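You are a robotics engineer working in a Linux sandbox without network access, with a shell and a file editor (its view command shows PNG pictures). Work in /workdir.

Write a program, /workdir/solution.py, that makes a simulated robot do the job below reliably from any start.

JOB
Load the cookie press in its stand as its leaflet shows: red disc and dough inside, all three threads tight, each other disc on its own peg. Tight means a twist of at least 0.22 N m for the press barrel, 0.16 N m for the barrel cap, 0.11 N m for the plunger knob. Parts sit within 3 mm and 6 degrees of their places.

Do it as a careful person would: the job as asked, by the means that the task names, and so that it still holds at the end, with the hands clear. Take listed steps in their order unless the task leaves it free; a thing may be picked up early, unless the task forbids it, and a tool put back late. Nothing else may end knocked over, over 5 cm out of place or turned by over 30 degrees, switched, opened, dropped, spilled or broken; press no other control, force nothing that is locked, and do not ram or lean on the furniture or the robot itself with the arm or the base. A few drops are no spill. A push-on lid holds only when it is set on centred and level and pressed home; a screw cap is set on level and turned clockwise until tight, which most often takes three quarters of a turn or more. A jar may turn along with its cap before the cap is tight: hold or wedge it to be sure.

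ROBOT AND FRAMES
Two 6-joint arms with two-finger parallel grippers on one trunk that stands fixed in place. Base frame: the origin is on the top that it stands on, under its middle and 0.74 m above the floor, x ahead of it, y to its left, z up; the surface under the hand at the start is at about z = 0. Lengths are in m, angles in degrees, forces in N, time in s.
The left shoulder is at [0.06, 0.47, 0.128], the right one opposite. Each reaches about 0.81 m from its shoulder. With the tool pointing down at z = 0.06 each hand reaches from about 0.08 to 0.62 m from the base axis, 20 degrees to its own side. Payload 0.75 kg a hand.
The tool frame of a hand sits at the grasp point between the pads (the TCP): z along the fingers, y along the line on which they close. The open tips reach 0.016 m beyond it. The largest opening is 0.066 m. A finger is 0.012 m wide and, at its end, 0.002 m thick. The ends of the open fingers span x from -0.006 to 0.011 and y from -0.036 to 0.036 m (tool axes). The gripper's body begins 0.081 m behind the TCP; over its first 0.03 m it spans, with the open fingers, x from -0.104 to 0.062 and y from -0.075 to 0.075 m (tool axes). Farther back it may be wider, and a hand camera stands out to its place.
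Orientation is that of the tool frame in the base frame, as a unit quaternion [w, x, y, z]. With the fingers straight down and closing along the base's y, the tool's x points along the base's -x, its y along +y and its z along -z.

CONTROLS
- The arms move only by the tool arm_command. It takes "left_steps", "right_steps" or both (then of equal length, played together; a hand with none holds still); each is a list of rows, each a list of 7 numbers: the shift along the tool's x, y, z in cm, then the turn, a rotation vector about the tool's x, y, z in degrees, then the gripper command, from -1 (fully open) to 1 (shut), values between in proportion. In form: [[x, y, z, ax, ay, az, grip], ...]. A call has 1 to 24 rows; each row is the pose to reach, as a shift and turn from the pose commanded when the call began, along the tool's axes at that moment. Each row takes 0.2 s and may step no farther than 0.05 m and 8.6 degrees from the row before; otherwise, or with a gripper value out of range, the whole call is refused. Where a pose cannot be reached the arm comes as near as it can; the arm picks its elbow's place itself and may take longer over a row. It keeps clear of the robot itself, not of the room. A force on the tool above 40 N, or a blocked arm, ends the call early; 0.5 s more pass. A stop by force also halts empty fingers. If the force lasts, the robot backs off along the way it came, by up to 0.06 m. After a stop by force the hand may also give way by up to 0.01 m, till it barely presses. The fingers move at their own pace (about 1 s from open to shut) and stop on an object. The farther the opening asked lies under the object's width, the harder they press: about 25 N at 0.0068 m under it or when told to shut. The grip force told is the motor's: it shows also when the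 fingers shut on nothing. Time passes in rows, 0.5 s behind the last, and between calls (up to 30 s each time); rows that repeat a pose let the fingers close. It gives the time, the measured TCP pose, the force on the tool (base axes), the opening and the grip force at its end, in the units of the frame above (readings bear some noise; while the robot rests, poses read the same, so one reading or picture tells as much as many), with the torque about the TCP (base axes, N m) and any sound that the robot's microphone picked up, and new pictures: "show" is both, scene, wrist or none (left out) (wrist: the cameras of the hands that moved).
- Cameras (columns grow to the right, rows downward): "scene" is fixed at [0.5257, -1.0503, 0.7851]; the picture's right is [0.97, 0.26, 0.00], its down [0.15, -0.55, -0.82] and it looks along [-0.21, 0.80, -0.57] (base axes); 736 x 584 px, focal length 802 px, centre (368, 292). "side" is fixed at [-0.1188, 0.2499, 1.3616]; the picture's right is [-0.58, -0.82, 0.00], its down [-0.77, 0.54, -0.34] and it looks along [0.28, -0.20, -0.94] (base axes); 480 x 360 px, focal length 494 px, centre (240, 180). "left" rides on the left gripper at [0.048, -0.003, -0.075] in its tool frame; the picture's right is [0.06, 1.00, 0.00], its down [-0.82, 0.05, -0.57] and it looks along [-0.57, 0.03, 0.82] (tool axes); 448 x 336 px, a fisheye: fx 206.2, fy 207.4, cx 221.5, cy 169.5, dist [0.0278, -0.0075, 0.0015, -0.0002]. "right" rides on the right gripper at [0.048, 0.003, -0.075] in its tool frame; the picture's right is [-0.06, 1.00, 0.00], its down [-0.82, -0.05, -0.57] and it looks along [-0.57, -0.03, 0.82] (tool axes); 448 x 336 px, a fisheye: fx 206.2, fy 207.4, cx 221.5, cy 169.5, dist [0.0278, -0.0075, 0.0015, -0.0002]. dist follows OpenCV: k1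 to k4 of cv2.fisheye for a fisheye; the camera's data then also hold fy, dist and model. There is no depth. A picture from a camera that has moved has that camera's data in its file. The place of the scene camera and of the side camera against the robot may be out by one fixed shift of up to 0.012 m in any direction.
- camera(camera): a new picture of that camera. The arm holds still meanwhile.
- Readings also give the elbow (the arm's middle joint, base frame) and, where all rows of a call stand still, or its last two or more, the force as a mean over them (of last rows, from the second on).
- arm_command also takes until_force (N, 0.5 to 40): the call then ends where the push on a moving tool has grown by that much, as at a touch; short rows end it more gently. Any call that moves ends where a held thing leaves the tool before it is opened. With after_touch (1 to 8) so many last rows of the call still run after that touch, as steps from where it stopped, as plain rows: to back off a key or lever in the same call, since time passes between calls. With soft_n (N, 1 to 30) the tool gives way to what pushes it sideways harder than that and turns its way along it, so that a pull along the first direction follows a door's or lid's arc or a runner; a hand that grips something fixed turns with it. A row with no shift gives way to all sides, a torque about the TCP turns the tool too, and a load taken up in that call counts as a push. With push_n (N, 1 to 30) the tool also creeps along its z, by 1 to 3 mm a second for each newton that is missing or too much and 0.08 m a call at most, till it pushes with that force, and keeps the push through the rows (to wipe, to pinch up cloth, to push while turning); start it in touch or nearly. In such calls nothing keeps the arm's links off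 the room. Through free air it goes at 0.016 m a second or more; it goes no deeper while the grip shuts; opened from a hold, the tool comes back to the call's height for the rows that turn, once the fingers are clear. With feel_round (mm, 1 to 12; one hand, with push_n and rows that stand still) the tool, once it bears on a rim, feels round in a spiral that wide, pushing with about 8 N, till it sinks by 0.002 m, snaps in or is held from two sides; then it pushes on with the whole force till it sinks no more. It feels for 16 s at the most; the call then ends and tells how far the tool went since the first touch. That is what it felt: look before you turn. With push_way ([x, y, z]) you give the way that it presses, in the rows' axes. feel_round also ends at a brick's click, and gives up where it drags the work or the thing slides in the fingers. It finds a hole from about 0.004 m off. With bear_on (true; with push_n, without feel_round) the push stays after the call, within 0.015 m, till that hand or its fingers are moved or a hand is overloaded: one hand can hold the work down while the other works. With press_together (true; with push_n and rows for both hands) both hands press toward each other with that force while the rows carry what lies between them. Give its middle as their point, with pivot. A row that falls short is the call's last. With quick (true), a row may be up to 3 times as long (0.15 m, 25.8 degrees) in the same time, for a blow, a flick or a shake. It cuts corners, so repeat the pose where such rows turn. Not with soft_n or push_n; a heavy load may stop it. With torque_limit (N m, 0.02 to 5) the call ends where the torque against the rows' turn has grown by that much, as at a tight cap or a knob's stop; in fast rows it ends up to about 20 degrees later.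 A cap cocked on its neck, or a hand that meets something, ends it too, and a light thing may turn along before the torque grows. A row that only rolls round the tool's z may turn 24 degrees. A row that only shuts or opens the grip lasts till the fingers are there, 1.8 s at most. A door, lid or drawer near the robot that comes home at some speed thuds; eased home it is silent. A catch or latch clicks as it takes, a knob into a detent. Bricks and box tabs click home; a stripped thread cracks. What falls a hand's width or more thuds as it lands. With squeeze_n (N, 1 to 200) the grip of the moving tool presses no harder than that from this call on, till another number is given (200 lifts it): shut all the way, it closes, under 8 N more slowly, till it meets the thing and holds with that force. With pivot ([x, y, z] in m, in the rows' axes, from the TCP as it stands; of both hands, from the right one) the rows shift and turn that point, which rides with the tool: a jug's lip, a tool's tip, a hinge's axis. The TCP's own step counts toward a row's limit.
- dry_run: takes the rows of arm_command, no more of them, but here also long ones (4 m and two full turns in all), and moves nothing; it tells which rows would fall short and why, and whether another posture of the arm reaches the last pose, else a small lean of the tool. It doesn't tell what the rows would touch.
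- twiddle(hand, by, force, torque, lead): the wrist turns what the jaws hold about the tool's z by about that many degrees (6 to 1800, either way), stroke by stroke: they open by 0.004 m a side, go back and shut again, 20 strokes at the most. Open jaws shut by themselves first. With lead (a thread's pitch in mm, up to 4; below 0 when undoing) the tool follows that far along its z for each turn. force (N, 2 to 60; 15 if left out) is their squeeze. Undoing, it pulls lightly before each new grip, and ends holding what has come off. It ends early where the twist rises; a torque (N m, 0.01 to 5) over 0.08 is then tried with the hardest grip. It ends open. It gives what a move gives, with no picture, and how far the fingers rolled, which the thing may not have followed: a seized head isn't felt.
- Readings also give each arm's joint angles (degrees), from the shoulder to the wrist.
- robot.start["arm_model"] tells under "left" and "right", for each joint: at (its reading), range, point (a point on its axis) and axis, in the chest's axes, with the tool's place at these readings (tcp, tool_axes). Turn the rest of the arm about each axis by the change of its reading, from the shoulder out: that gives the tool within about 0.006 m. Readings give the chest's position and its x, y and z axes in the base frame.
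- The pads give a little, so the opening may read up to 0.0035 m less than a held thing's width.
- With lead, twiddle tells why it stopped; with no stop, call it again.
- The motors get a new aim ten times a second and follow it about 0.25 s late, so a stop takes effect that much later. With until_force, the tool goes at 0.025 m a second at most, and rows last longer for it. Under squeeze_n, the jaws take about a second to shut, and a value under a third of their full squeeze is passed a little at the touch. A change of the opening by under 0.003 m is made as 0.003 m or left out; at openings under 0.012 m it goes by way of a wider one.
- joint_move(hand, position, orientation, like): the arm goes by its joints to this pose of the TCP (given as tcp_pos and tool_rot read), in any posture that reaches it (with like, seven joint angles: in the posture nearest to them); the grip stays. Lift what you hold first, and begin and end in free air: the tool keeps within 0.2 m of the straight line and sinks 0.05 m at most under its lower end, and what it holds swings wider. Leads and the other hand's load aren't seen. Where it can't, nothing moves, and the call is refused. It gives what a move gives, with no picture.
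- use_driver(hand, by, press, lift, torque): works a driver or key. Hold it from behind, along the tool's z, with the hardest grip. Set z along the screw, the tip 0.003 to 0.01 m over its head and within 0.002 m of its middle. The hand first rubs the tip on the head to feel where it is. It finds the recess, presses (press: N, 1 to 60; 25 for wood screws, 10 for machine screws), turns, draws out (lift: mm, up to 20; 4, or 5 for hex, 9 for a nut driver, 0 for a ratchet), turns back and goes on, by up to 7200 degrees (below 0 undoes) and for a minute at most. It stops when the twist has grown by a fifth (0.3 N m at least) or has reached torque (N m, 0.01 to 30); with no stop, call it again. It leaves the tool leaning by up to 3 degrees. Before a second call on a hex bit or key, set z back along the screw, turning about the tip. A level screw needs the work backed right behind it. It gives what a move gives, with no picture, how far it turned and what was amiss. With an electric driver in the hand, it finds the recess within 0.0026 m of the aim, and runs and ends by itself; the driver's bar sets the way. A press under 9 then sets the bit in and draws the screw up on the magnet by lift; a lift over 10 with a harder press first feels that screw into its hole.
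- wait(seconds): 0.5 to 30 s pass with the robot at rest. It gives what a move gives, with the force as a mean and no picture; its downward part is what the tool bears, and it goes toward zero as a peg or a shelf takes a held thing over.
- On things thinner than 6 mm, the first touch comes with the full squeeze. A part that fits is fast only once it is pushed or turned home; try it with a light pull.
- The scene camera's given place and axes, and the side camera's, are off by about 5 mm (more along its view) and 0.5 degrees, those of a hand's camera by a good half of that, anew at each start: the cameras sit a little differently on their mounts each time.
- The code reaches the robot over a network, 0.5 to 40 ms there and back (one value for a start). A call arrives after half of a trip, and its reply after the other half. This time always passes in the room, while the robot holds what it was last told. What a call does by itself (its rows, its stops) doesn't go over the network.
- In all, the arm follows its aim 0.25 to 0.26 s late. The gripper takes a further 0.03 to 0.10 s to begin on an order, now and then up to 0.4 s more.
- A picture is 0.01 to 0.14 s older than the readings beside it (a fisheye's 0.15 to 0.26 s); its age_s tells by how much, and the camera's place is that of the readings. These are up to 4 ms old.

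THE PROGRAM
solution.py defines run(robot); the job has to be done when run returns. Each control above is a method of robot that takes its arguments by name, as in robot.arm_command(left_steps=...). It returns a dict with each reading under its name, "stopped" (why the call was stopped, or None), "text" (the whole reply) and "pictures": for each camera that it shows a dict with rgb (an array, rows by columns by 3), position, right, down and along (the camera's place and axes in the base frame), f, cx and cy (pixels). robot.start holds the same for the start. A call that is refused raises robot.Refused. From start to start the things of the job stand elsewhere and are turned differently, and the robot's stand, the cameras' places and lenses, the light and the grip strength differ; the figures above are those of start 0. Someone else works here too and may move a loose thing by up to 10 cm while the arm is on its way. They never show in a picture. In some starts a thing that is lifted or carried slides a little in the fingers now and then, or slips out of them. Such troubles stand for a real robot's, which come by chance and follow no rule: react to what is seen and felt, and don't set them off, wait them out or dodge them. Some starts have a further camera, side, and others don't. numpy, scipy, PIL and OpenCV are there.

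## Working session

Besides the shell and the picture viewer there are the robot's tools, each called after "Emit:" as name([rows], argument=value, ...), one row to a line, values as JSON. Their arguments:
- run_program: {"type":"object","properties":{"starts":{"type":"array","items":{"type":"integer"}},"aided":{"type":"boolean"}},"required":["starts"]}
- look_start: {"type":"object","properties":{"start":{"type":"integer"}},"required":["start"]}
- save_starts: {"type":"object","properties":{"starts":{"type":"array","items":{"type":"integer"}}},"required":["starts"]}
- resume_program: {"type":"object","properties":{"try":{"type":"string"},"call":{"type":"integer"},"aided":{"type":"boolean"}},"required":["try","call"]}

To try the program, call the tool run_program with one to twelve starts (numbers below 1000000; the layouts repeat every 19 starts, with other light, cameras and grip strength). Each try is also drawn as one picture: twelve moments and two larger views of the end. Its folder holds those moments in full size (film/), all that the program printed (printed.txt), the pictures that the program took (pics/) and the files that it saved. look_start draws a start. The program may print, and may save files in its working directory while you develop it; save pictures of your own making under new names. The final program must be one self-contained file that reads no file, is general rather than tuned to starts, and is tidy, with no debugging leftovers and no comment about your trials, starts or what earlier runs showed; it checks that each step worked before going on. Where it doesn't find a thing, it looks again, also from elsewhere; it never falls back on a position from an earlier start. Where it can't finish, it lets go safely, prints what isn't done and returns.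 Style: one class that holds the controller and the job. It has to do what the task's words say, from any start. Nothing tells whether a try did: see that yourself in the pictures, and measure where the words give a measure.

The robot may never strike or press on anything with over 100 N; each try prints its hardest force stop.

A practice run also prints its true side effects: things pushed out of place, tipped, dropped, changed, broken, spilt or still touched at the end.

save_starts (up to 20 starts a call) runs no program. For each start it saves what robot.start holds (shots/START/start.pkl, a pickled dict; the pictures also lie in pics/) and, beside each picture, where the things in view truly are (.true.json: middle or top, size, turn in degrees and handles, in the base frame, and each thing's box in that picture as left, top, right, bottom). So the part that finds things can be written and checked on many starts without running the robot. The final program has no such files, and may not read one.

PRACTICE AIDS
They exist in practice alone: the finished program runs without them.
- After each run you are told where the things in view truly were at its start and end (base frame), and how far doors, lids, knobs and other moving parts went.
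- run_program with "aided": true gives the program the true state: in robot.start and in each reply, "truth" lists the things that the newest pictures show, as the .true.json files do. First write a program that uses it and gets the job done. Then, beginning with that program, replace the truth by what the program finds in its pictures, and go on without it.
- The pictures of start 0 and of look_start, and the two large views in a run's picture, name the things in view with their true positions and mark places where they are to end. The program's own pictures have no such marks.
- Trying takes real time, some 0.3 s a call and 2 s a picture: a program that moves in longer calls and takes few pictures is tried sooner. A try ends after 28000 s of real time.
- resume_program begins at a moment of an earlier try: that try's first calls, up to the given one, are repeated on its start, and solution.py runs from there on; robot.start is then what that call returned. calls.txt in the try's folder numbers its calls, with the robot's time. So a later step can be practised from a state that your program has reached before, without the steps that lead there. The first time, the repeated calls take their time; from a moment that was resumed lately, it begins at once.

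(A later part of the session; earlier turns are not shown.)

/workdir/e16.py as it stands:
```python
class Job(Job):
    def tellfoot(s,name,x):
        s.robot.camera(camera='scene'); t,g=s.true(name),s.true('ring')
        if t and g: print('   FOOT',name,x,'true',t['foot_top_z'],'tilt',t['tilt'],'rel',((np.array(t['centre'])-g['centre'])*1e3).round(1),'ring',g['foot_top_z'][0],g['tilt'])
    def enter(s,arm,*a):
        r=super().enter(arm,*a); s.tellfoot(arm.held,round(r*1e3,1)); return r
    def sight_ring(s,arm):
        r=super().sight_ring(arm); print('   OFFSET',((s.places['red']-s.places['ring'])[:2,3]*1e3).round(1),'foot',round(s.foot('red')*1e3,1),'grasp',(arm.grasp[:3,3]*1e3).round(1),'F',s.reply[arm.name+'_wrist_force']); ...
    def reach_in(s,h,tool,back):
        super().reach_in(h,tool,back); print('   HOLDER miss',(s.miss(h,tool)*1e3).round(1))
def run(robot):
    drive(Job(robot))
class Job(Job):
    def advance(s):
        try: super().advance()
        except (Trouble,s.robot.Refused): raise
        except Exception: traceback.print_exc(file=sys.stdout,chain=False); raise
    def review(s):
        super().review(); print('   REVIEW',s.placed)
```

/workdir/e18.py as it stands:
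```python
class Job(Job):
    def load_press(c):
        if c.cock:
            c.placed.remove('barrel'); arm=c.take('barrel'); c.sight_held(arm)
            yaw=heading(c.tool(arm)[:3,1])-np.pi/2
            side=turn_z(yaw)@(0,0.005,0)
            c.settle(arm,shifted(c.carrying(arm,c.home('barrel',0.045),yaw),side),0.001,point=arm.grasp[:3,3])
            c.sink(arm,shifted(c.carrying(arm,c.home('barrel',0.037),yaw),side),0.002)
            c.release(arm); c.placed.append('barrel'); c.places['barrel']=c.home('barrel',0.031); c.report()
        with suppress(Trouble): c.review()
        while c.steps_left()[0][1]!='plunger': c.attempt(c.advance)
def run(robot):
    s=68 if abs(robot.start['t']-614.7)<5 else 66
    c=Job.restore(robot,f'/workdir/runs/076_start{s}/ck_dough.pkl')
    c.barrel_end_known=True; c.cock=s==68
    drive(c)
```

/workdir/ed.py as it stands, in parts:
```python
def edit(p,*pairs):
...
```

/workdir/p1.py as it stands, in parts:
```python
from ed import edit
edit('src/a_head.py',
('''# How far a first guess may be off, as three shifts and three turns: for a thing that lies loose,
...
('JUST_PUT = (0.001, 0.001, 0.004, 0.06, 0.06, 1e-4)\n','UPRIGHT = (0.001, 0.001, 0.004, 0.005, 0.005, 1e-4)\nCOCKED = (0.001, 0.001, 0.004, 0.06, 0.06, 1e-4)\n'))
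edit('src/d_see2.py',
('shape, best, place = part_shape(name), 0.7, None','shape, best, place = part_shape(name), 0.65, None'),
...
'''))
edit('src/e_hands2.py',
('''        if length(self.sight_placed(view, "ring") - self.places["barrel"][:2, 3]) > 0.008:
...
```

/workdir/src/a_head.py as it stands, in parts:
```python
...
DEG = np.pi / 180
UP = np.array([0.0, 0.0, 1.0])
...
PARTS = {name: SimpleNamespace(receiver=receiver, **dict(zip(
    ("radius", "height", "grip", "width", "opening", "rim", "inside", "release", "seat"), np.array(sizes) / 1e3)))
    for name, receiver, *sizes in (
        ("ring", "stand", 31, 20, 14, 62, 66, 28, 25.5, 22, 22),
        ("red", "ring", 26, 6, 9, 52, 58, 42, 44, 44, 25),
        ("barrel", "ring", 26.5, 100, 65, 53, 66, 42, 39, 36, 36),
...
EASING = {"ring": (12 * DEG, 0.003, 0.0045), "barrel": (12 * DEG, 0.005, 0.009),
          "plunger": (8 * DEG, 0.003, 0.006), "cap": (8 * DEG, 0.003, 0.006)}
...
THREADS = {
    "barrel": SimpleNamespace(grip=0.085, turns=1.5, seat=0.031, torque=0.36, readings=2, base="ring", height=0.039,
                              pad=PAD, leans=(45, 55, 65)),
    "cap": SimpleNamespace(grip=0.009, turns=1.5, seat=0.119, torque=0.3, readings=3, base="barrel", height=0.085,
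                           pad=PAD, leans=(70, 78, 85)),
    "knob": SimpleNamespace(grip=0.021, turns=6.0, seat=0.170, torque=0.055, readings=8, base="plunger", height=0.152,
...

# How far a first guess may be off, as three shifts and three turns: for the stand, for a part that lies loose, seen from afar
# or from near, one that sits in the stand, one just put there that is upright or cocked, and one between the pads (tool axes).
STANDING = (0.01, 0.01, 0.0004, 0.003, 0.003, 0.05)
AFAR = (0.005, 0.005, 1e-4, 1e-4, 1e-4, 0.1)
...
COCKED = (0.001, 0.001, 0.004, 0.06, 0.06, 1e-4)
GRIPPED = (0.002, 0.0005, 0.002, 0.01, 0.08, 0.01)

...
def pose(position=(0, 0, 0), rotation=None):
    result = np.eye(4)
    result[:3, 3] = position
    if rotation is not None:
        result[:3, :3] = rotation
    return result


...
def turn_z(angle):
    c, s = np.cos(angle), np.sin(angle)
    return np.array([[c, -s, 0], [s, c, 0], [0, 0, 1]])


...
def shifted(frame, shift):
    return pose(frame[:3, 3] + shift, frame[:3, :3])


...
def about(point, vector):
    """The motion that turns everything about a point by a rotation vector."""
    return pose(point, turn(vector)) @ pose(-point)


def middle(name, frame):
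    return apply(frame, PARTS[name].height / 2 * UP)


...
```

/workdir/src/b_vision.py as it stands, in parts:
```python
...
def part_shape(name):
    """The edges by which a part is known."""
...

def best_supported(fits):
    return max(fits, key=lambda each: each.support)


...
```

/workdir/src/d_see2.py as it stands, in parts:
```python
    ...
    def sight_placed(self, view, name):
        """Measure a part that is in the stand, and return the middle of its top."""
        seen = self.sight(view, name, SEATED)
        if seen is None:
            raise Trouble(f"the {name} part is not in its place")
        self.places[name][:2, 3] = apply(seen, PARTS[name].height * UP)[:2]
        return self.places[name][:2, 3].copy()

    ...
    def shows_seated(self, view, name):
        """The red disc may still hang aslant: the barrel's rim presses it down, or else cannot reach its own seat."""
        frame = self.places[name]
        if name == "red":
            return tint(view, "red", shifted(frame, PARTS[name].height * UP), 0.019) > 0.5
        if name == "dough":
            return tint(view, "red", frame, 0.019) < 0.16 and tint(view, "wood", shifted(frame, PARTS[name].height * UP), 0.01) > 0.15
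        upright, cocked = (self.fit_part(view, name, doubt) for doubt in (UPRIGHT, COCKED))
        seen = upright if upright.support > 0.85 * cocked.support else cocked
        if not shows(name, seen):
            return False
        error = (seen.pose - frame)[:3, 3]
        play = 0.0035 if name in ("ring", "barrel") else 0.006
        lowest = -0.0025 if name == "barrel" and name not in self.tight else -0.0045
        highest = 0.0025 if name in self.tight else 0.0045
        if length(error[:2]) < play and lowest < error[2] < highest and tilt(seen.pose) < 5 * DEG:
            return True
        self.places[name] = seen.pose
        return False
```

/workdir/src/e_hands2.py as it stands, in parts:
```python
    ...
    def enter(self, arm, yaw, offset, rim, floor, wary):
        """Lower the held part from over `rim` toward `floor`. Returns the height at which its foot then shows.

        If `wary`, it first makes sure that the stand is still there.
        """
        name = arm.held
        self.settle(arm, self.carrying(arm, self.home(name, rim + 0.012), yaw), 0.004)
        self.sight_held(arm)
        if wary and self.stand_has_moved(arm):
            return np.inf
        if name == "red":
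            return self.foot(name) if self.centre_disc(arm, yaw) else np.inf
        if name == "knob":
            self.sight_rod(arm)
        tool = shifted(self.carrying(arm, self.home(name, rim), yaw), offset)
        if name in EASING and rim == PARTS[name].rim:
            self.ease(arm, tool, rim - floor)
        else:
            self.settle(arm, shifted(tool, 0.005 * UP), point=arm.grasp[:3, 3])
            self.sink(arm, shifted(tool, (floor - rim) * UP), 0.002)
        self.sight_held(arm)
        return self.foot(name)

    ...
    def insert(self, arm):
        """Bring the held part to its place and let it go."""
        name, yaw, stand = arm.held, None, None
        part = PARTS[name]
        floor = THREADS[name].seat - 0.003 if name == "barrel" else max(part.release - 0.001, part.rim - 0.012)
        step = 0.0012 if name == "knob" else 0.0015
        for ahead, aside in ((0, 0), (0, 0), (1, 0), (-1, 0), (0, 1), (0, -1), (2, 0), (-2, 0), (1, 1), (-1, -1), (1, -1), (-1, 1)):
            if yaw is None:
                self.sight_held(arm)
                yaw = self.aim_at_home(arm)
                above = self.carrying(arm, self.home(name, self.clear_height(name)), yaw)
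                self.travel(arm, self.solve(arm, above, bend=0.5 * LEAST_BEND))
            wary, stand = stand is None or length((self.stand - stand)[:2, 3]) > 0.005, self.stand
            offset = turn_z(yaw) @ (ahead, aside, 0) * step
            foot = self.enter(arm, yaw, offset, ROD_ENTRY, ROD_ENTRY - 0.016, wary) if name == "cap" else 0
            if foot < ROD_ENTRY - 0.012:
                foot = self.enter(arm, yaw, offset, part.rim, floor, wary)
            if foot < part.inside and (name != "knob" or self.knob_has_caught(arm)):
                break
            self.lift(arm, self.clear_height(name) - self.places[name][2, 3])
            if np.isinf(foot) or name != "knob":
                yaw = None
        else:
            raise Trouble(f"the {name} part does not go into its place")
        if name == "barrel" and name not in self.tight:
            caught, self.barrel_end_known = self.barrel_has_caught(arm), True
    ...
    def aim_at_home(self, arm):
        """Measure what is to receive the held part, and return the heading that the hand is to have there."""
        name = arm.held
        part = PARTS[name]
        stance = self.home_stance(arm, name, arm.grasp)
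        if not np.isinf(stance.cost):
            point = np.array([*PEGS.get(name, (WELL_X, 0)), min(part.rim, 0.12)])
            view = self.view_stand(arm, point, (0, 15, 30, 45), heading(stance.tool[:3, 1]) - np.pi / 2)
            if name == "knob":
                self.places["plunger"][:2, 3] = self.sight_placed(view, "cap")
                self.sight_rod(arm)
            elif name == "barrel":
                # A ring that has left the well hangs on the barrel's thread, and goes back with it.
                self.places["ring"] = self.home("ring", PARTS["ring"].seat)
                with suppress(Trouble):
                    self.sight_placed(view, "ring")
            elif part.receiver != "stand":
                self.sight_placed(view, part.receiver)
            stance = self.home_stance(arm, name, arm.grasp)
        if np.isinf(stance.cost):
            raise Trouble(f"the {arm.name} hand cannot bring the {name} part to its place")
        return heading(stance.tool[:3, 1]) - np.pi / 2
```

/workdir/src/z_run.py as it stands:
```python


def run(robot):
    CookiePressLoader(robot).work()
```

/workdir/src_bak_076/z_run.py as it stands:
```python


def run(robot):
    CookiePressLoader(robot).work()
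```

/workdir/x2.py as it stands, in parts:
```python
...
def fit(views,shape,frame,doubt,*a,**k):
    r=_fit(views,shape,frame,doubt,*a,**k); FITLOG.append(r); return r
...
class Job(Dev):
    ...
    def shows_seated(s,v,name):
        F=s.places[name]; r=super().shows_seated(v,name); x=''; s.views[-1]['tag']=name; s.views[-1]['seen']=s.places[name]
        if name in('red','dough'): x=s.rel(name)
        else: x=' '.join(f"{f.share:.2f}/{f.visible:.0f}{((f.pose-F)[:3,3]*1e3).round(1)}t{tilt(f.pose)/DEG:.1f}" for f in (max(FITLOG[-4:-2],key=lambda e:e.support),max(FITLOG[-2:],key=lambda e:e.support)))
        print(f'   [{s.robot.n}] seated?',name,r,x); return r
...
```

```bash
cd /workdir && python3 - <<'E'
from ed import edit
edit('src/a_head.py',
('''# How far a first guess may be off, as three shifts and three turns: for the stand, for a part that lies loose, seen from afar
# or from near, one that sits in the stand, one just put there that is upright or cocked, and one between the pads (tool axes).
''','''# How far a first guess may be off, as three shifts and three turns: for the stand, for a part that lies loose, seen from afar or
# from near, one that sits in the stand, one just put there that is upright, cocked or leaning, and one between the pads (tool axes).
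'''),
('GRIPPED = (','LEANING = (0.003, 0.003, 0.002, 0.06, 0.06, 1e-4)\nGRIPPED = ('))
edit('src/b_vision.py',
('''def best_supported(fits):''','''def leaning_barrels(view, frame):
    """Fits of a barrel that leans from `frame` to one side or another, with its ring on the well's edge."""
    centre = middle("barrel", frame)
    guesses = [about(centre, 10 * DEG * turn_z(yaw)[:, 0]) @ shifted(frame, 0.004 * UP) for yaw in np.arange(0, 360, 60) * DEG]
    return [fit([view], part_shape("barrel"), guess, LEANING, (10, 5, 2.5, 2.5), pose(centre)) for guess in guesses]


def best_supported(fits):'''))
edit('src/d_see2.py',
('''        seen = upright if upright.support''','''        if name == "barrel":
            cocked = best_supported([cocked, *leaning_barrels(view, frame)])
        seen = upright if upright.support'''))
edit('src/e_hands2.py',
('''        if name in EASING and rim == PARTS[name].rim:''','''        if name in EASING and rim <= PARTS[name].rim:'''),
('''        step = 0.0012 if name == "knob" else 0.0015
''','''        step = 0.0012 if name == "knob" else 0.0015
        # A tight barrel brings the ring along, which meets the well's edge that much later.
        late = part.seat - THREADS[name].seat if name in self.tight else 0
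'''),
('''offset, part.rim, floor, wary)
            if foot < part.inside and''','''offset, part.rim - late, floor, wary)
            if foot < part.inside - late and'''),
('''                with suppress(Trouble):
                    self.sight_placed(view, "ring")
            elif''','''                if name not in self.tight:
                    with suppress(Trouble):
                        self.sight_placed(view, "ring")
            elif'''))
E
python3 - <<'E'
import re
s=open('/workdir/x2.py').read()
s=s.replace("for f in (max(FITLOG[-4:-2],key=lambda e:e.support),max(FITLOG[-2:],key=lambda e:e.support)))","for f in (max(FITLOG[-4-6*(name=='barrel'):][:2],key=lambda e:e.support),max(FITLOG[-2-6*(name=='barrel'):],key=lambda e:e.support)))")
open('/workdir/x2.py','w').write(s)
E
python3 build.py x2.py e16.py e18.py && python3 -m py_compile solution.py
```

```text
(no output)
```

Emit:
resume_program(try="076_start68", call=494, aided=true)

```text
start 68: the program ran to its end; ended at 720 s after 81 calls; force stops 0; side effects: none; picture: runs/082_start68/film.png
truly, at the start (base frame, m): press stand middle [0.291, -0.025, 0.028], turned -90.0 degrees; nose ring middle [0.11, 0.094, 0.01], turned 129.0 degrees; blue disc middle [0.331, -0.27, 0.016], turned -86.0 degrees; red disc middle [0.405, -0.265, 0.016], turned -86.0 degrees; green disc middle [0.479, -0.259, 0.016], turned -86.0 degrees; yellow disc middle [0.553, -0.254, 0.016], turned -86.0 degrees; chilled dough log middle [0.177, 0.259, 0.034], turned -91.0 degrees; press plunger middle [0.417, 0.217, 0.045], turned -175.0 degrees; press barrel middle [0.58, 0.308, 0.026], turned -4.0 degrees; barrel cap middle [0.446, 0.101, 0.009], turned -70.0 degrees; plunger knob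 middle [0.443, -0.114, 0.016], turned 74.0 degrees; ribbed drainer middle [0.442, -0.262, 0.007], turned -86.0 degrees; white saucer middle [0.177, 0.259, 0.007], turned -91.0 degrees; press leaflet middle [0.626, 0.012, 0.133], turned -92.0 degrees; cake pillar middle [0.357, -0.53, 0.05], turned -90.0 degrees; sugar bee middle [0.305, -0.53, 0.038], turned 0.0 degrees
truly, at the end (base frame, m): press stand middle [0.294, -0.031, 0.028], turned -90.0 degrees; nose ring middle [0.294, 0.037, 0.032], turned 133.0 degrees; blue disc middle [0.331, -0.27, 0.016], turned -86.0 degrees; red disc middle [0.296, 0.037, 0.028], turned -72.0 degrees; green disc middle [0.479, -0.259, 0.016], turned -86.0 degrees; yellow disc middle [0.553, -0.254, 0.016], turned -86.0 degrees; chilled dough log middle [0.296, 0.035, 0.061], turned -99.0 degrees; press plunger middle [0.417, 0.217, 0.045], turned -175.0 degrees; press barrel middle [0.294, 0.037, 0.081], turned -64.0 degrees; barrel cap middle [0.446, 0.101, 0.009], turned -70.0 degrees; plunger knob middle [0.443, -0.114, 0.016], turned 74.0 degrees; sugar bee middle [0.253, -0.53, 0.038], turned 0.0 degrees; sugar bee middle [0.305, -0.53, 0.038], turned 0.0 degrees; cake pillar middle [0.357, -0.53, 0.05], turned -90.0 degrees; sugar bee middle [0.253, -0.585, 0.038], turned 0.0 degrees; sugar bee middle [0.305, -0.585, 0.038], turned 0.0 degrees
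Not done: put the plunger part, put the cap part, screw the cap part, put the knob part, screw the knob part, put the blue part, put the green part, p
  TRUTH ring [0. 0.] z22 t0 y133 | red [0. 2.] z25 t0 y-72 | dough [2. 2.] z31 t0 y-99 | barrel [0. 0.] z31 t0 y-64
real 171 calls 573 t 720.2
```

Emit:
resume_program(try="076_start66", call=478, aided=true)

```text
start 66: the program ran to its end; ended at 726 s after 116 calls; force stops 0; side effects: none; picture: runs/083_start66/film.png
truly, at the start (base frame, m): press stand middle [0.308, -0.083, 0.028], turned -95.0 degrees; nose ring middle [0.163, -0.12, 0.01], turned -177.0 degrees; blue disc middle [0.246, -0.367, 0.016], turned -79.0 degrees; red disc middle [0.319, -0.353, 0.016], turned -79.0 degrees; green disc middle [0.391, -0.338, 0.016], turned -79.0 degrees; yellow disc middle [0.464, -0.324, 0.016], turned -79.0 degrees; chilled dough log middle [0.394, 0.237, 0.034], turned -84.0 degrees; press plunger middle [0.496, 0.046, 0.045], turned -8.0 degrees; press barrel middle [0.126, 0.003, 0.026], turned 122.0 degrees; barrel cap middle [0.531, 0.239, 0.009], turned -85.0 degrees; plunger knob middle [0.44, -0.025, 0.016], turned -101.0 degrees; ribbed drainer middle [0.355, -0.345, 0.007], turned -79.0 degrees; white saucer middle [0.394, 0.237, 0.007], turned -84.0 degrees; press leaflet middle [0.634, -0.03, 0.133], turned -90.0 degrees; cake pillar middle [0.357, -0.58, 0.05], turned -90.0 degrees; sugar bee middle [0.305, -0.58, 0.038], turned 0.0 degrees
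truly, at the end (base frame, m): press stand middle [0.309, -0.088, 0.028], turned -95.0 degrees; nose ring middle [0.315, -0.021, 0.032], turned -27.0 degrees; blue disc middle [0.246, -0.367, 0.016], turned -79.0 degrees; red disc middle [0.315, -0.02, 0.028], turned 121.0 degrees; green disc middle [0.391, -0.338, 0.016], turned -79.0 degrees; yellow disc middle [0.464, -0.324, 0.016], turned -79.0 degrees; chilled dough log middle [0.315, -0.023, 0.061], turned 90.0 degrees; press plunger middle [0.496, 0.046, 0.045], turned -8.0 degrees; press barrel middle [0.315, -0.021, 0.081], turned 111.0 degrees; barrel cap middle [0.531, 0.239, 0.009], turned -85.0 degrees; plunger knob middle [0.44, -0.025, 0.016], turned -101.0 degrees; sugar bee middle [0.305, -0.58, 0.038], turned 0.0 degrees; sugar bee middle [0.253, -0.58, 0.038], turned 0.0 degrees; cake pillar middle [0.357, -0.58, 0.05], turned -90.0 degrees; ribbed drainer middle [0.355, -0.345, 0.007], turned -79.0 degrees; sugar bee middle [0.305, -0.635, 0.038], turned 0.0 degrees
Not done: put the plunger part, put the cap part, screw the cap part, put the knob part, screw the knob part, put the blue part, put the green part, p
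  TRUTH ring [0.7 0.1] z22 t0 y-27 | red [-0.3  0.1] z25 t0 y121 | dough [2.7 0.3] z31 t0 y90 | barrel [0.7 0.1] z31 t0 y111
real 184 calls 593 t 725.7
```

```bash
cd /workdir; cut -c1-200 runs/082_start68/log.txt | head -50; echo; cut -c1-200 runs/083_start66/log.txt | head -60
```

```text
 plan barrel 0.15 left lean 75
   [498] sight barrel 1.00/68 1.00/68 err [ 2.1  2.8 -0. ] tilt 0.0
   [511] held barrel 1.00/68 1.00/72 change [-0.5 -0.5 -0.6] 0.4 err [1.5 2.8 0.7] foot 110.7 tilt 1.3 1 F [0.8, 0.1, -4.4]
  TRUTH ring [0. 3.] z20 t8 y134 | red [-1.  5.] z25 t8 y-70 | dough [ 1. -3.] z31 t8 y-91 | barrel [ 1. -3.] z31 t8 y-62
   [521] stand True 0.85/101 0.85/101 err [ 1.8  2.7 -0.1] 0.2
   [521] seated? barrel False 0.50/70[-0.2 -1.2  0.3]t0.1 1.00/67[2.6 1.6 4.6]t8.0
   [524] stand True 0.89/164 0.89/164 err [2.1 2.6 0. ] 0.2
   [524] seated? barrel False 0.65/72[-0.7 -3.2 -7.8]t0.3 0.98/64[2.8 0.9 3.5]t8.0
 plan barrel 0.33 left lean 75
   [528] sight barrel 1.00/66 1.00/66 err [ 1.6  2.2 -0.7] tilt 8.0
   [539] held barrel 1.00/66 0.97/72 change [-0.5 -0.2 -1. ] 1.1 err [1.6 2.9 0.3] foot 116.8 tilt 7.6 8 F [-0.1, 0.2, -5.1]
REFUSED joint_move it found no way there; nothing moved {'position': [0.393, 0.062, 0.218], 'like': [50.343, 39.827, 0.0, 31.223, 1.231, 107.649, -9.597]}
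   [545] stand True 0.82/20 0.82/20 err [ 2.   1.7 -0. ] 0.2
REFUSED joint_move it found no way there; nothing moved {'position': [0.289, 0.05, 0.225], 'like': [62.273, -4.909, 0.0, 128.786, 5.416, -22.604, -2.825]}
   [552] held barrel 0.82/20 1.00/72 change [ 0.1 -0.1  0.5] 0.2 err [1.6 3.5 0.2] foot 47.2 tilt 0.1 1 F [0.2, -0.2, -0.4]
   [552] moved? False 0.79/68 [-0.  -0.1  0.4]
   [560] held barrel 0.79/68 1.00/72 change [-0.6  0.   0.4] 2.5 err [2.2 2.5 0.5] foot 31.5 tilt 1.0 0 F [-2.0, 3.8, 8.2]
   FOOT barrel 31.6 true [0.031, 0.131] tilt 0 rel [ 0.  0. 49.] ring 0.022 0
   [568] stand True 0.88/143 0.88/143 err [ 2.3  2.1 -0.1] 0.0
   [568] seated? barrel True 1.00/71[-0.3 -0.4  0. ]t0.0 1.00/70[-0.3 -0.1  0.6]t0.2
  TRUTH ring [0. 0.] z22 t0 y133 | red [0. 2.] z25 t0 y-72 | dough [2. 2.] z31 t0 y-99 | barrel [0. 0.] z31 t0 y-64
== checkpoint barrel call 569 t=715.6
Not done: put the plunger part, put the cap part, screw the cap part, put the knob part, screw the knob part, put the blue part, put the green part, put the yellow part.
  TRUTH ring [0. 0.] z22 t0 y133 | red [0. 2.] z25 t0 y-72 | dough [2. 2.] z31 t0 y-99 | barrel [0. 0.] z31 t0 y-64

   [481] stand True 0.92/98 0.92/98 err [ 3.3 -0.9 -0.1] 0.2
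   [481] seated? barrel False 0.11/68[0.5 0.1 3.2]t0.1 0.20/72[ 4.  10.5  3.1]t8.0
   [485] stand True 0.92/163 0.92/163 err [ 3.4 -0.4 -0.2] 0.1
   [485] seated? barrel False 0.18/72[-0.4 -2.3  1.7]t0.3 0.25/76[-1.1  8.8  4.4]t10.2
   [488] stand True 0.90/132 0.90/132 err [ 3.3 -0.7  0. ] 0.2
   [488] seated? barrel False 0.13/68[ 0.1 -0.2  3.5]t0.0 0.17/72[ 2.2 10.4  2.8]t7.2
   [491] stand True 0.92/166 0.91/166 err [ 3.5 -0.6 -0. ] 0.1
   [491] seated? barrel False 0.27/72[-0.1 -2.   1. ]t0.3 0.28/76[-0.2 13.   4.8]t12.0
 survey missing [] ring:144 red:139 barrel:4 dough:174 plunger:6 cap:4 knob:4 blue:4 green:3 yellow:4
 plan barrel 0.82 left lean 75
   [549] sight barrel 1.00/84 1.00/84 err [ 3.1  0.  -1.4] tilt 90.0
   [552] sight barrel 0.93/83 0.93/83 err [ 3.5 -0.1 -1.1] tilt 90.0
   [560] held barrel 0.93/83 1.00/74 change [0.7 0.9 0.5] 3.1 err [ 2.7 -1.7 -0.3] foot 102.1 tilt 92.7 92 F [-0.3, -0.5, -4.5]
   [565] stand True 0.94/27 0.94/27 err [ 4.4  0.1 -0.2] 0.3
REFUSED joint_move it found no way there; nothing moved {'position': [0.306, -0.01, 0.226], 'like': [63.628, 5.614, 0.0, 116.582, 5.217, -22.245, -1.543]}
   [572] held barrel 0.94/27 0.99/74 change [-1.9  0.1  1.3] 0.3 err [4.3 0.2 0.2] foot 49.2 tilt 0.5 1 F [-0.1, 1.2, -0.7]
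   [572] moved? False 0.68/64 [-0.  -1.1  0.5]
   [580] held barrel 0.68/64 1.00/74 change [ 0.1 -0.3 -0.1] 1.8 err [3.4 0.1 0. ] foot 31.0 tilt 0.7 0 F [-0.3, 0.8, 5.8]
   FOOT barrel 31.2 true [0.031, 0.131] tilt 0 rel [ 0.  0. 49.] ring 0.022 0
   [588] stand True 0.83/96 0.83/96 err [ 3.4 -0.8 -0. ] -0.1
   [588] seated? barrel True 1.00/69[-0.3 -0.2  0.1]t0.1 1.00/69[-0.2 -0.2  0. ]t0.2
  TRUTH ring [0.7 0.1] z22 t0 y-27 | red [-0.3  0.1] z25 t0 y121 | dough [2.7 0.3] z31 t0 y90 | barrel [0.7 0.1] z31 t0 y111
== checkpoint barrel call 589 t=721.1
Not done: put the plunger part, put the cap part, screw the cap part, put the knob part, screw the knob part, put the blue part, put the green part, put the yellow part.
  TRUTH ring [0.7 0.1] z22 t0 y-27 | red [-0.3  0.1] z25 t0 y121 | dough [2.7 0.3] z31 t0 y90 | barrel [0.7 0.1] z31 t0 y111
```

```bash
cd /workdir && python3 build.py && wc -l solution.py src/*.py && cat build.py
```

```text
  1896 solution.py
   214 src/a_head.py
   289 src/b_vision.py
    51 src/b_vision2.py
   356 src/c_motion.py
   144 src/d_see.py
   185 src/d_see2.py
    24 src/e_hands.py
   337 src/e_hands2.py
   194 src/f_screw.py
    98 src/g_job.py
     4 src/z_run.py
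  3792 total
import sys,glob
parts=sorted(glob.glob('src/[a-y]_*.py'))
s=''.join(open(p).read() for p in parts)
open('core.py','w').write(s)
if len(sys.argv)>1: s+='\n'+open('devbase.py').read()+''.join('\n'+open(f).read() for f in sys.argv[1:])
else: s+=open('src/z_run.py').read()
open('solution.py','w').write(s)
```

```bash
cd /workdir && cat src/a_head.py src/z_run.py
```

```text
"""Load the cookie press as its leaflet shows.

The leaflet's order is: nose ring into the stand, red disc into the ring, barrel, dough,
plunger, cap, knob, and last the blue, green and yellow discs onto their pegs.

The arms' readings are some degrees off, so each arm first calibrates itself on the stand,
whose shape is known. Parts are then found and measured with the hand cameras. Lengths are
in metres and angles in radians; poses are 4 x 4 matrices in the base frame.
"""
from contextlib import suppress
from itertools import product
from types import SimpleNamespace

import cv2
import numpy as np
from scipy.optimize import least_squares
from scipy.spatial.transform import Rotation

DEG = np.pi / 180
UP = np.array([0.0, 0.0, 1.0])

# The arm: its six joints among the seven that are read, and its gripper.
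JOINTS = [0, 1, 3, 4, 5, 6]
OPENING = 0.066
PAD = np.array([0.004, 0, 0.010])
TURNING_PAD = np.array([0.001, 0, 0.010])
CAMERA = np.array([0.048, 0, -0.075])
LEAST_BEND = 9 * DEG
# How far each joint rests from its aim after a falling and after a rising move: with no load,
# and for each metre of the lever on which the arm's weight acts.
BARE_LAG = np.array([[0.2, 0.2, 0.55, 0.2, 0.3, 0.25], [-0.2, -0.28, -0.03, -0.25, -0.18, -0.25]]) * DEG
LOAD_LAG = np.array([[0, 4.3, 1.7, 3.5, 3.8, 0], [0, 1.5, 0, 3.5, 0.4, 0]]) * DEG
# Spheres (x, y, z, radius) in the tool frame; a finger's y counts from its pad.
FINGER_SPHERES = np.array([[4, 2, 10, 4], [2, 7, -8, 9], [0, 13, -28, 16], [8, 17, -50, 20], [-14, 17, -55, 18]]) / 1e3
BODY_SPHERES = np.array([[-6, y, -98, 28] for y in (-50, -25, 0, 25, 50)] + [
    [49, 0, -78, 15], [-85, 0, -112, 31], [-48, 0, -125, 25], [0, 0, -145, 40], [0, 0, -195, 40]]) / 1e3
FINGER_OUTLINE = np.array([[9, 0, 15], [-1, 0, 15], [-27, 7, -52], [-32, 8, -75], [-32, 90, -80], [20, 90, -80],
                           [25, 32, -57], [27, 26, -44], [19.5, 25, -37.5]]) / 1e3
MAST_SPHERES = np.array([[0, 0, 20, 55], [0, 0, 70, 45]] + [[-0.3 * z, 0, 90 + z, 28] for z in range(20, 420, 30)]) / 1e3

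# The stand, with x from its well to its end peg.
STAND_HALF = np.array([0.115, 0.065])
STAND_TOP = 0.0273
WELL_X, WELL_RADIUS = -0.068, 0.032
BOSS_RADIUS, BOSS_TOP, PEG_TOP = 0.014, 0.0378, 0.055
PEGS = {"blue": (0.012, 0.032), "green": (0.012, -0.032), "yellow": (0.076, 0.0)}

# The parts, in the leaflet's order. A part's frame sits in the middle of its foot, with z along
# its axis. The pads take it at `grip`, where it is `width` wide, and part to `opening` to let go.
# Over the table, its foot meets what receives it at `rim`, has entered below `inside`, is let go
# at `release` and rests at `seat`.
PARTS = {name: SimpleNamespace(receiver=receiver, **dict(zip(
    ("radius", "height", "grip", "width", "opening", "rim", "inside", "release", "seat"), np.array(sizes) / 1e3)))
    for name, receiver, *sizes in (
        ("ring", "stand", 31, 20, 14, 62, 66, 28, 25.5, 22, 22),
        ("red", "ring", 26, 6, 9, 52, 58, 42, 44, 44, 25),
        ("barrel", "ring", 26.5, 100, 65, 53, 66, 42, 39, 36, 36),
        ("dough", "barrel", 21.5, 60, 52, 41, 56, 131, 125, 96, 31),
        ("plunger", "barrel", 23, 90, 68, 12, 40, 131, 125, 91, 91),
        ("cap", "barrel", 31, 17, 9, 62, 66, 131, 128, 124, 124),
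        ("knob", "plunger", 20, 31, 21, 40, 56, 181, 181.5, 177, 177),
        ("blue", "stand", 26, 6, 5, 52, 58, 55, 49, 38, 38),
        ("green", "stand", 26, 6, 5, 52, 58, 55, 49, 38, 38),
        ("yellow", "stand", 26, 6, 5, 52, 58, 55, 49, 38, 38))}
# The turned parts' outlines, as radius and height in mm from foot to top.
PROFILES = {
    "dough": [(18, 0), (21.2, 2.5), (21.3, 57.5), (18, 60)],
    "plunger": [(23, 0), (23, 7), (5.8, 7.5), (5.8, 75.5), (3.6, 77.5), (3.6, 88.5), (2.6, 89.6)],
    "cap": [(30.4, 0), (30.4, 16), (29.6, 17)],
    "knob": [(10.4, 0), (10.5, 9), (18.4, 14), (19.9, 24), (15.8, 29.8)],
    **{name: [(25.2, 0), (25.9, 1), (25.9, 5), (25.2, 6)] for name in ("red", *PEGS)}}
# How a part enters a close fit: its lean, and how far its low edge first keeps off the wall and then dips past the rim.
EASING = {"ring": (12 * DEG, 0.003, 0.0045), "barrel": (12 * DEG, 0.005, 0.009),
          "plunger": (8 * DEG, 0.003, 0.006), "cap": (8 * DEG, 0.003, 0.006)}
SAUCER_FLOOR, DRAINER_TOP = 0.004, 0.013
DOUGH_SQUEEZE = 4
# The cap's foot is at this height when its hole meets the tip of the plunger's rod.
ROD_ENTRY = 0.167

# While one hand turns a part by `grip` till a mean of its wrist's `readings` is `torque`, which allows for
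# the joints' friction, the other keeps `base` from turning along, at `height`. Tight, the part rests at `seat`.
THREADS = {
    "barrel": SimpleNamespace(grip=0.085, turns=1.5, seat=0.031, torque=0.36, readings=2, base="ring", height=0.039,
                              pad=PAD, leans=(45, 55, 65)),
    "cap": SimpleNamespace(grip=0.009, turns=1.5, seat=0.119, torque=0.3, readings=3, base="barrel", height=0.085,
                           pad=PAD, leans=(70, 78, 85)),
    "knob": SimpleNamespace(grip=0.021, turns=6.0, seat=0.170, torque=0.055, readings=8, base="plunger", height=0.152,
                            pad=PAD - 0.004 * UP, leans=(85, -85))}
RUNNING_TORQUE = 0.33
KNOB_PUSH = 20

# How far a first guess may be off, as three shifts and three turns: for the stand, for a part that lies loose, seen from afar or
# from near, one that sits in the stand, one just put there that is upright, cocked or leaning, and one between the pads (tool axes).
STANDING = (0.01, 0.01, 0.0004, 0.003, 0.003, 0.05)
AFAR = (0.005, 0.005, 1e-4, 1e-4, 1e-4, 0.1)
NEAR = (0.005, 0.005, 0.001, 1e-4, 1e-4, 0.1)
SEATED = (0.003, 0.003, 0.0007, 0.01, 0.01, 1e-4)
UPRIGHT = (0.001, 0.001, 0.004, 0.005, 0.005, 1e-4)
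COCKED = (0.001, 0.001, 0.004, 0.06, 0.06, 1e-4)
LEANING = (0.003, 0.003, 0.002, 0.06, 0.06, 1e-4)
GRIPPED = (0.002, 0.0005, 0.002, 0.01, 0.08, 0.01)

# The leaflet leans away from the robot; its frame sits in the middle of its foot.
LEAFLET_HALF_WIDTH, LEAFLET_DEPTH, LEAFLET_HEIGHT = 0.21, 0.193, 0.265

# The parts of the table on which things are looked for: least and greatest x and y.
TABLE = np.array([[-0.04, -0.46], [0.66, 0.52]])
LEAFLET_AREA = np.array([[0.33, -0.22], [0.65, 0.22]])
# The table stands in a corner: how far ahead and to the left the arms may go.
ROOM = (0.73, 0.59)

ATTEMPTS = 8


class Trouble(Exception):
    """A step did not go as planned."""


# ---------------------------------------------------------------- geometry

def pose(position=(0, 0, 0), rotation=None):
    result = np.eye(4)
    result[:3, 3] = position
    if rotation is not None:
        result[:3, :3] = rotation
    return result


def turn(vector):
    """Rotation matrix of a rotation vector."""
    return cv2.Rodrigues(np.asarray(vector, float))[0]


def turn_y(angle):
    c, s = np.cos(angle), np.sin(angle)
    return np.array([[c, 0, s], [0, 1, 0], [-s, 0, c]])


def turn_z(angle):
    c, s = np.cos(angle), np.sin(angle)
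    return np.array([[c, -s, 0], [s, c, 0], [0, 0, 1]])


def nudge(x):
    """Pose of a shift x[:3] and a rotation vector x[3:]."""
    return pose(x[:3], turn(x[3:]))


def as_nudge(frame):
    return np.r_[frame[:3, 3], Rotation.from_matrix(frame[:3, :3]).as_rotvec()]


def inverse(frame):
    return pose(-frame[:3, :3].T @ frame[:3, 3], frame[:3, :3].T)


def apply(frame, points):
    return np.asarray(points) @ frame[:3, :3].T + frame[:3, 3]


def shifted(frame, shift):
    return pose(frame[:3, 3] + shift, frame[:3, :3])


def heading(vector):
    return np.arctan2(vector[1], vector[0])


def length(vector):
    return np.linalg.norm(vector, axis=-1)


def wrapped(angle):
    return (angle + np.pi) % (2 * np.pi) - np.pi


def pointing(yaw, pitch=0.0):
    """Tool axes with the fingers down, leaning by `pitch` toward the heading `yaw`."""
    return turn_z(yaw) @ turn_y(np.pi - pitch)


def grasp_frame(height, lean, pad=PAD):
    """A part's frame in the tool frame, when the pads hold it at `height` and lean from its axis."""
    axes = pointing(0, lean)
    return inverse(pose(height * UP - axes @ pad, axes))


def on_table(x, y, yaw=0.0, z=0.0):
    return pose((x, y, z), turn_z(yaw))


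def about(point, vector):
    """The motion that turns everything about a point by a rotation vector."""
    return pose(point, turn(vector)) @ pose(-point)


def middle(name, frame):
    return apply(frame, PARTS[name].height / 2 * UP)


def tilt(frame):
    return np.arccos(np.clip(frame[2, 2], -1, 1))


END_FOR_END = pose(PARTS["barrel"].height * UP, turn_y(np.pi))


def resting_poses(name):
    """The ways in which a loose part may rest over the origin, each with the headings that differ."""
    part = PARTS[name]
    if name == "barrel":
        return [(pose((-part.height / 2, 0, part.radius), turn_y(np.pi / 2)), np.arange(0, 180, 7.5) * DEG)]
    heights = (SAUCER_FLOOR, 0) if name == "dough" else (DRAINER_TOP, 0) if name == "red" or name in PEGS else (0,)
    return [(pose(z * UP), (0,)) for z in heights]


def run(robot):
    CookiePressLoader(robot).work()
```

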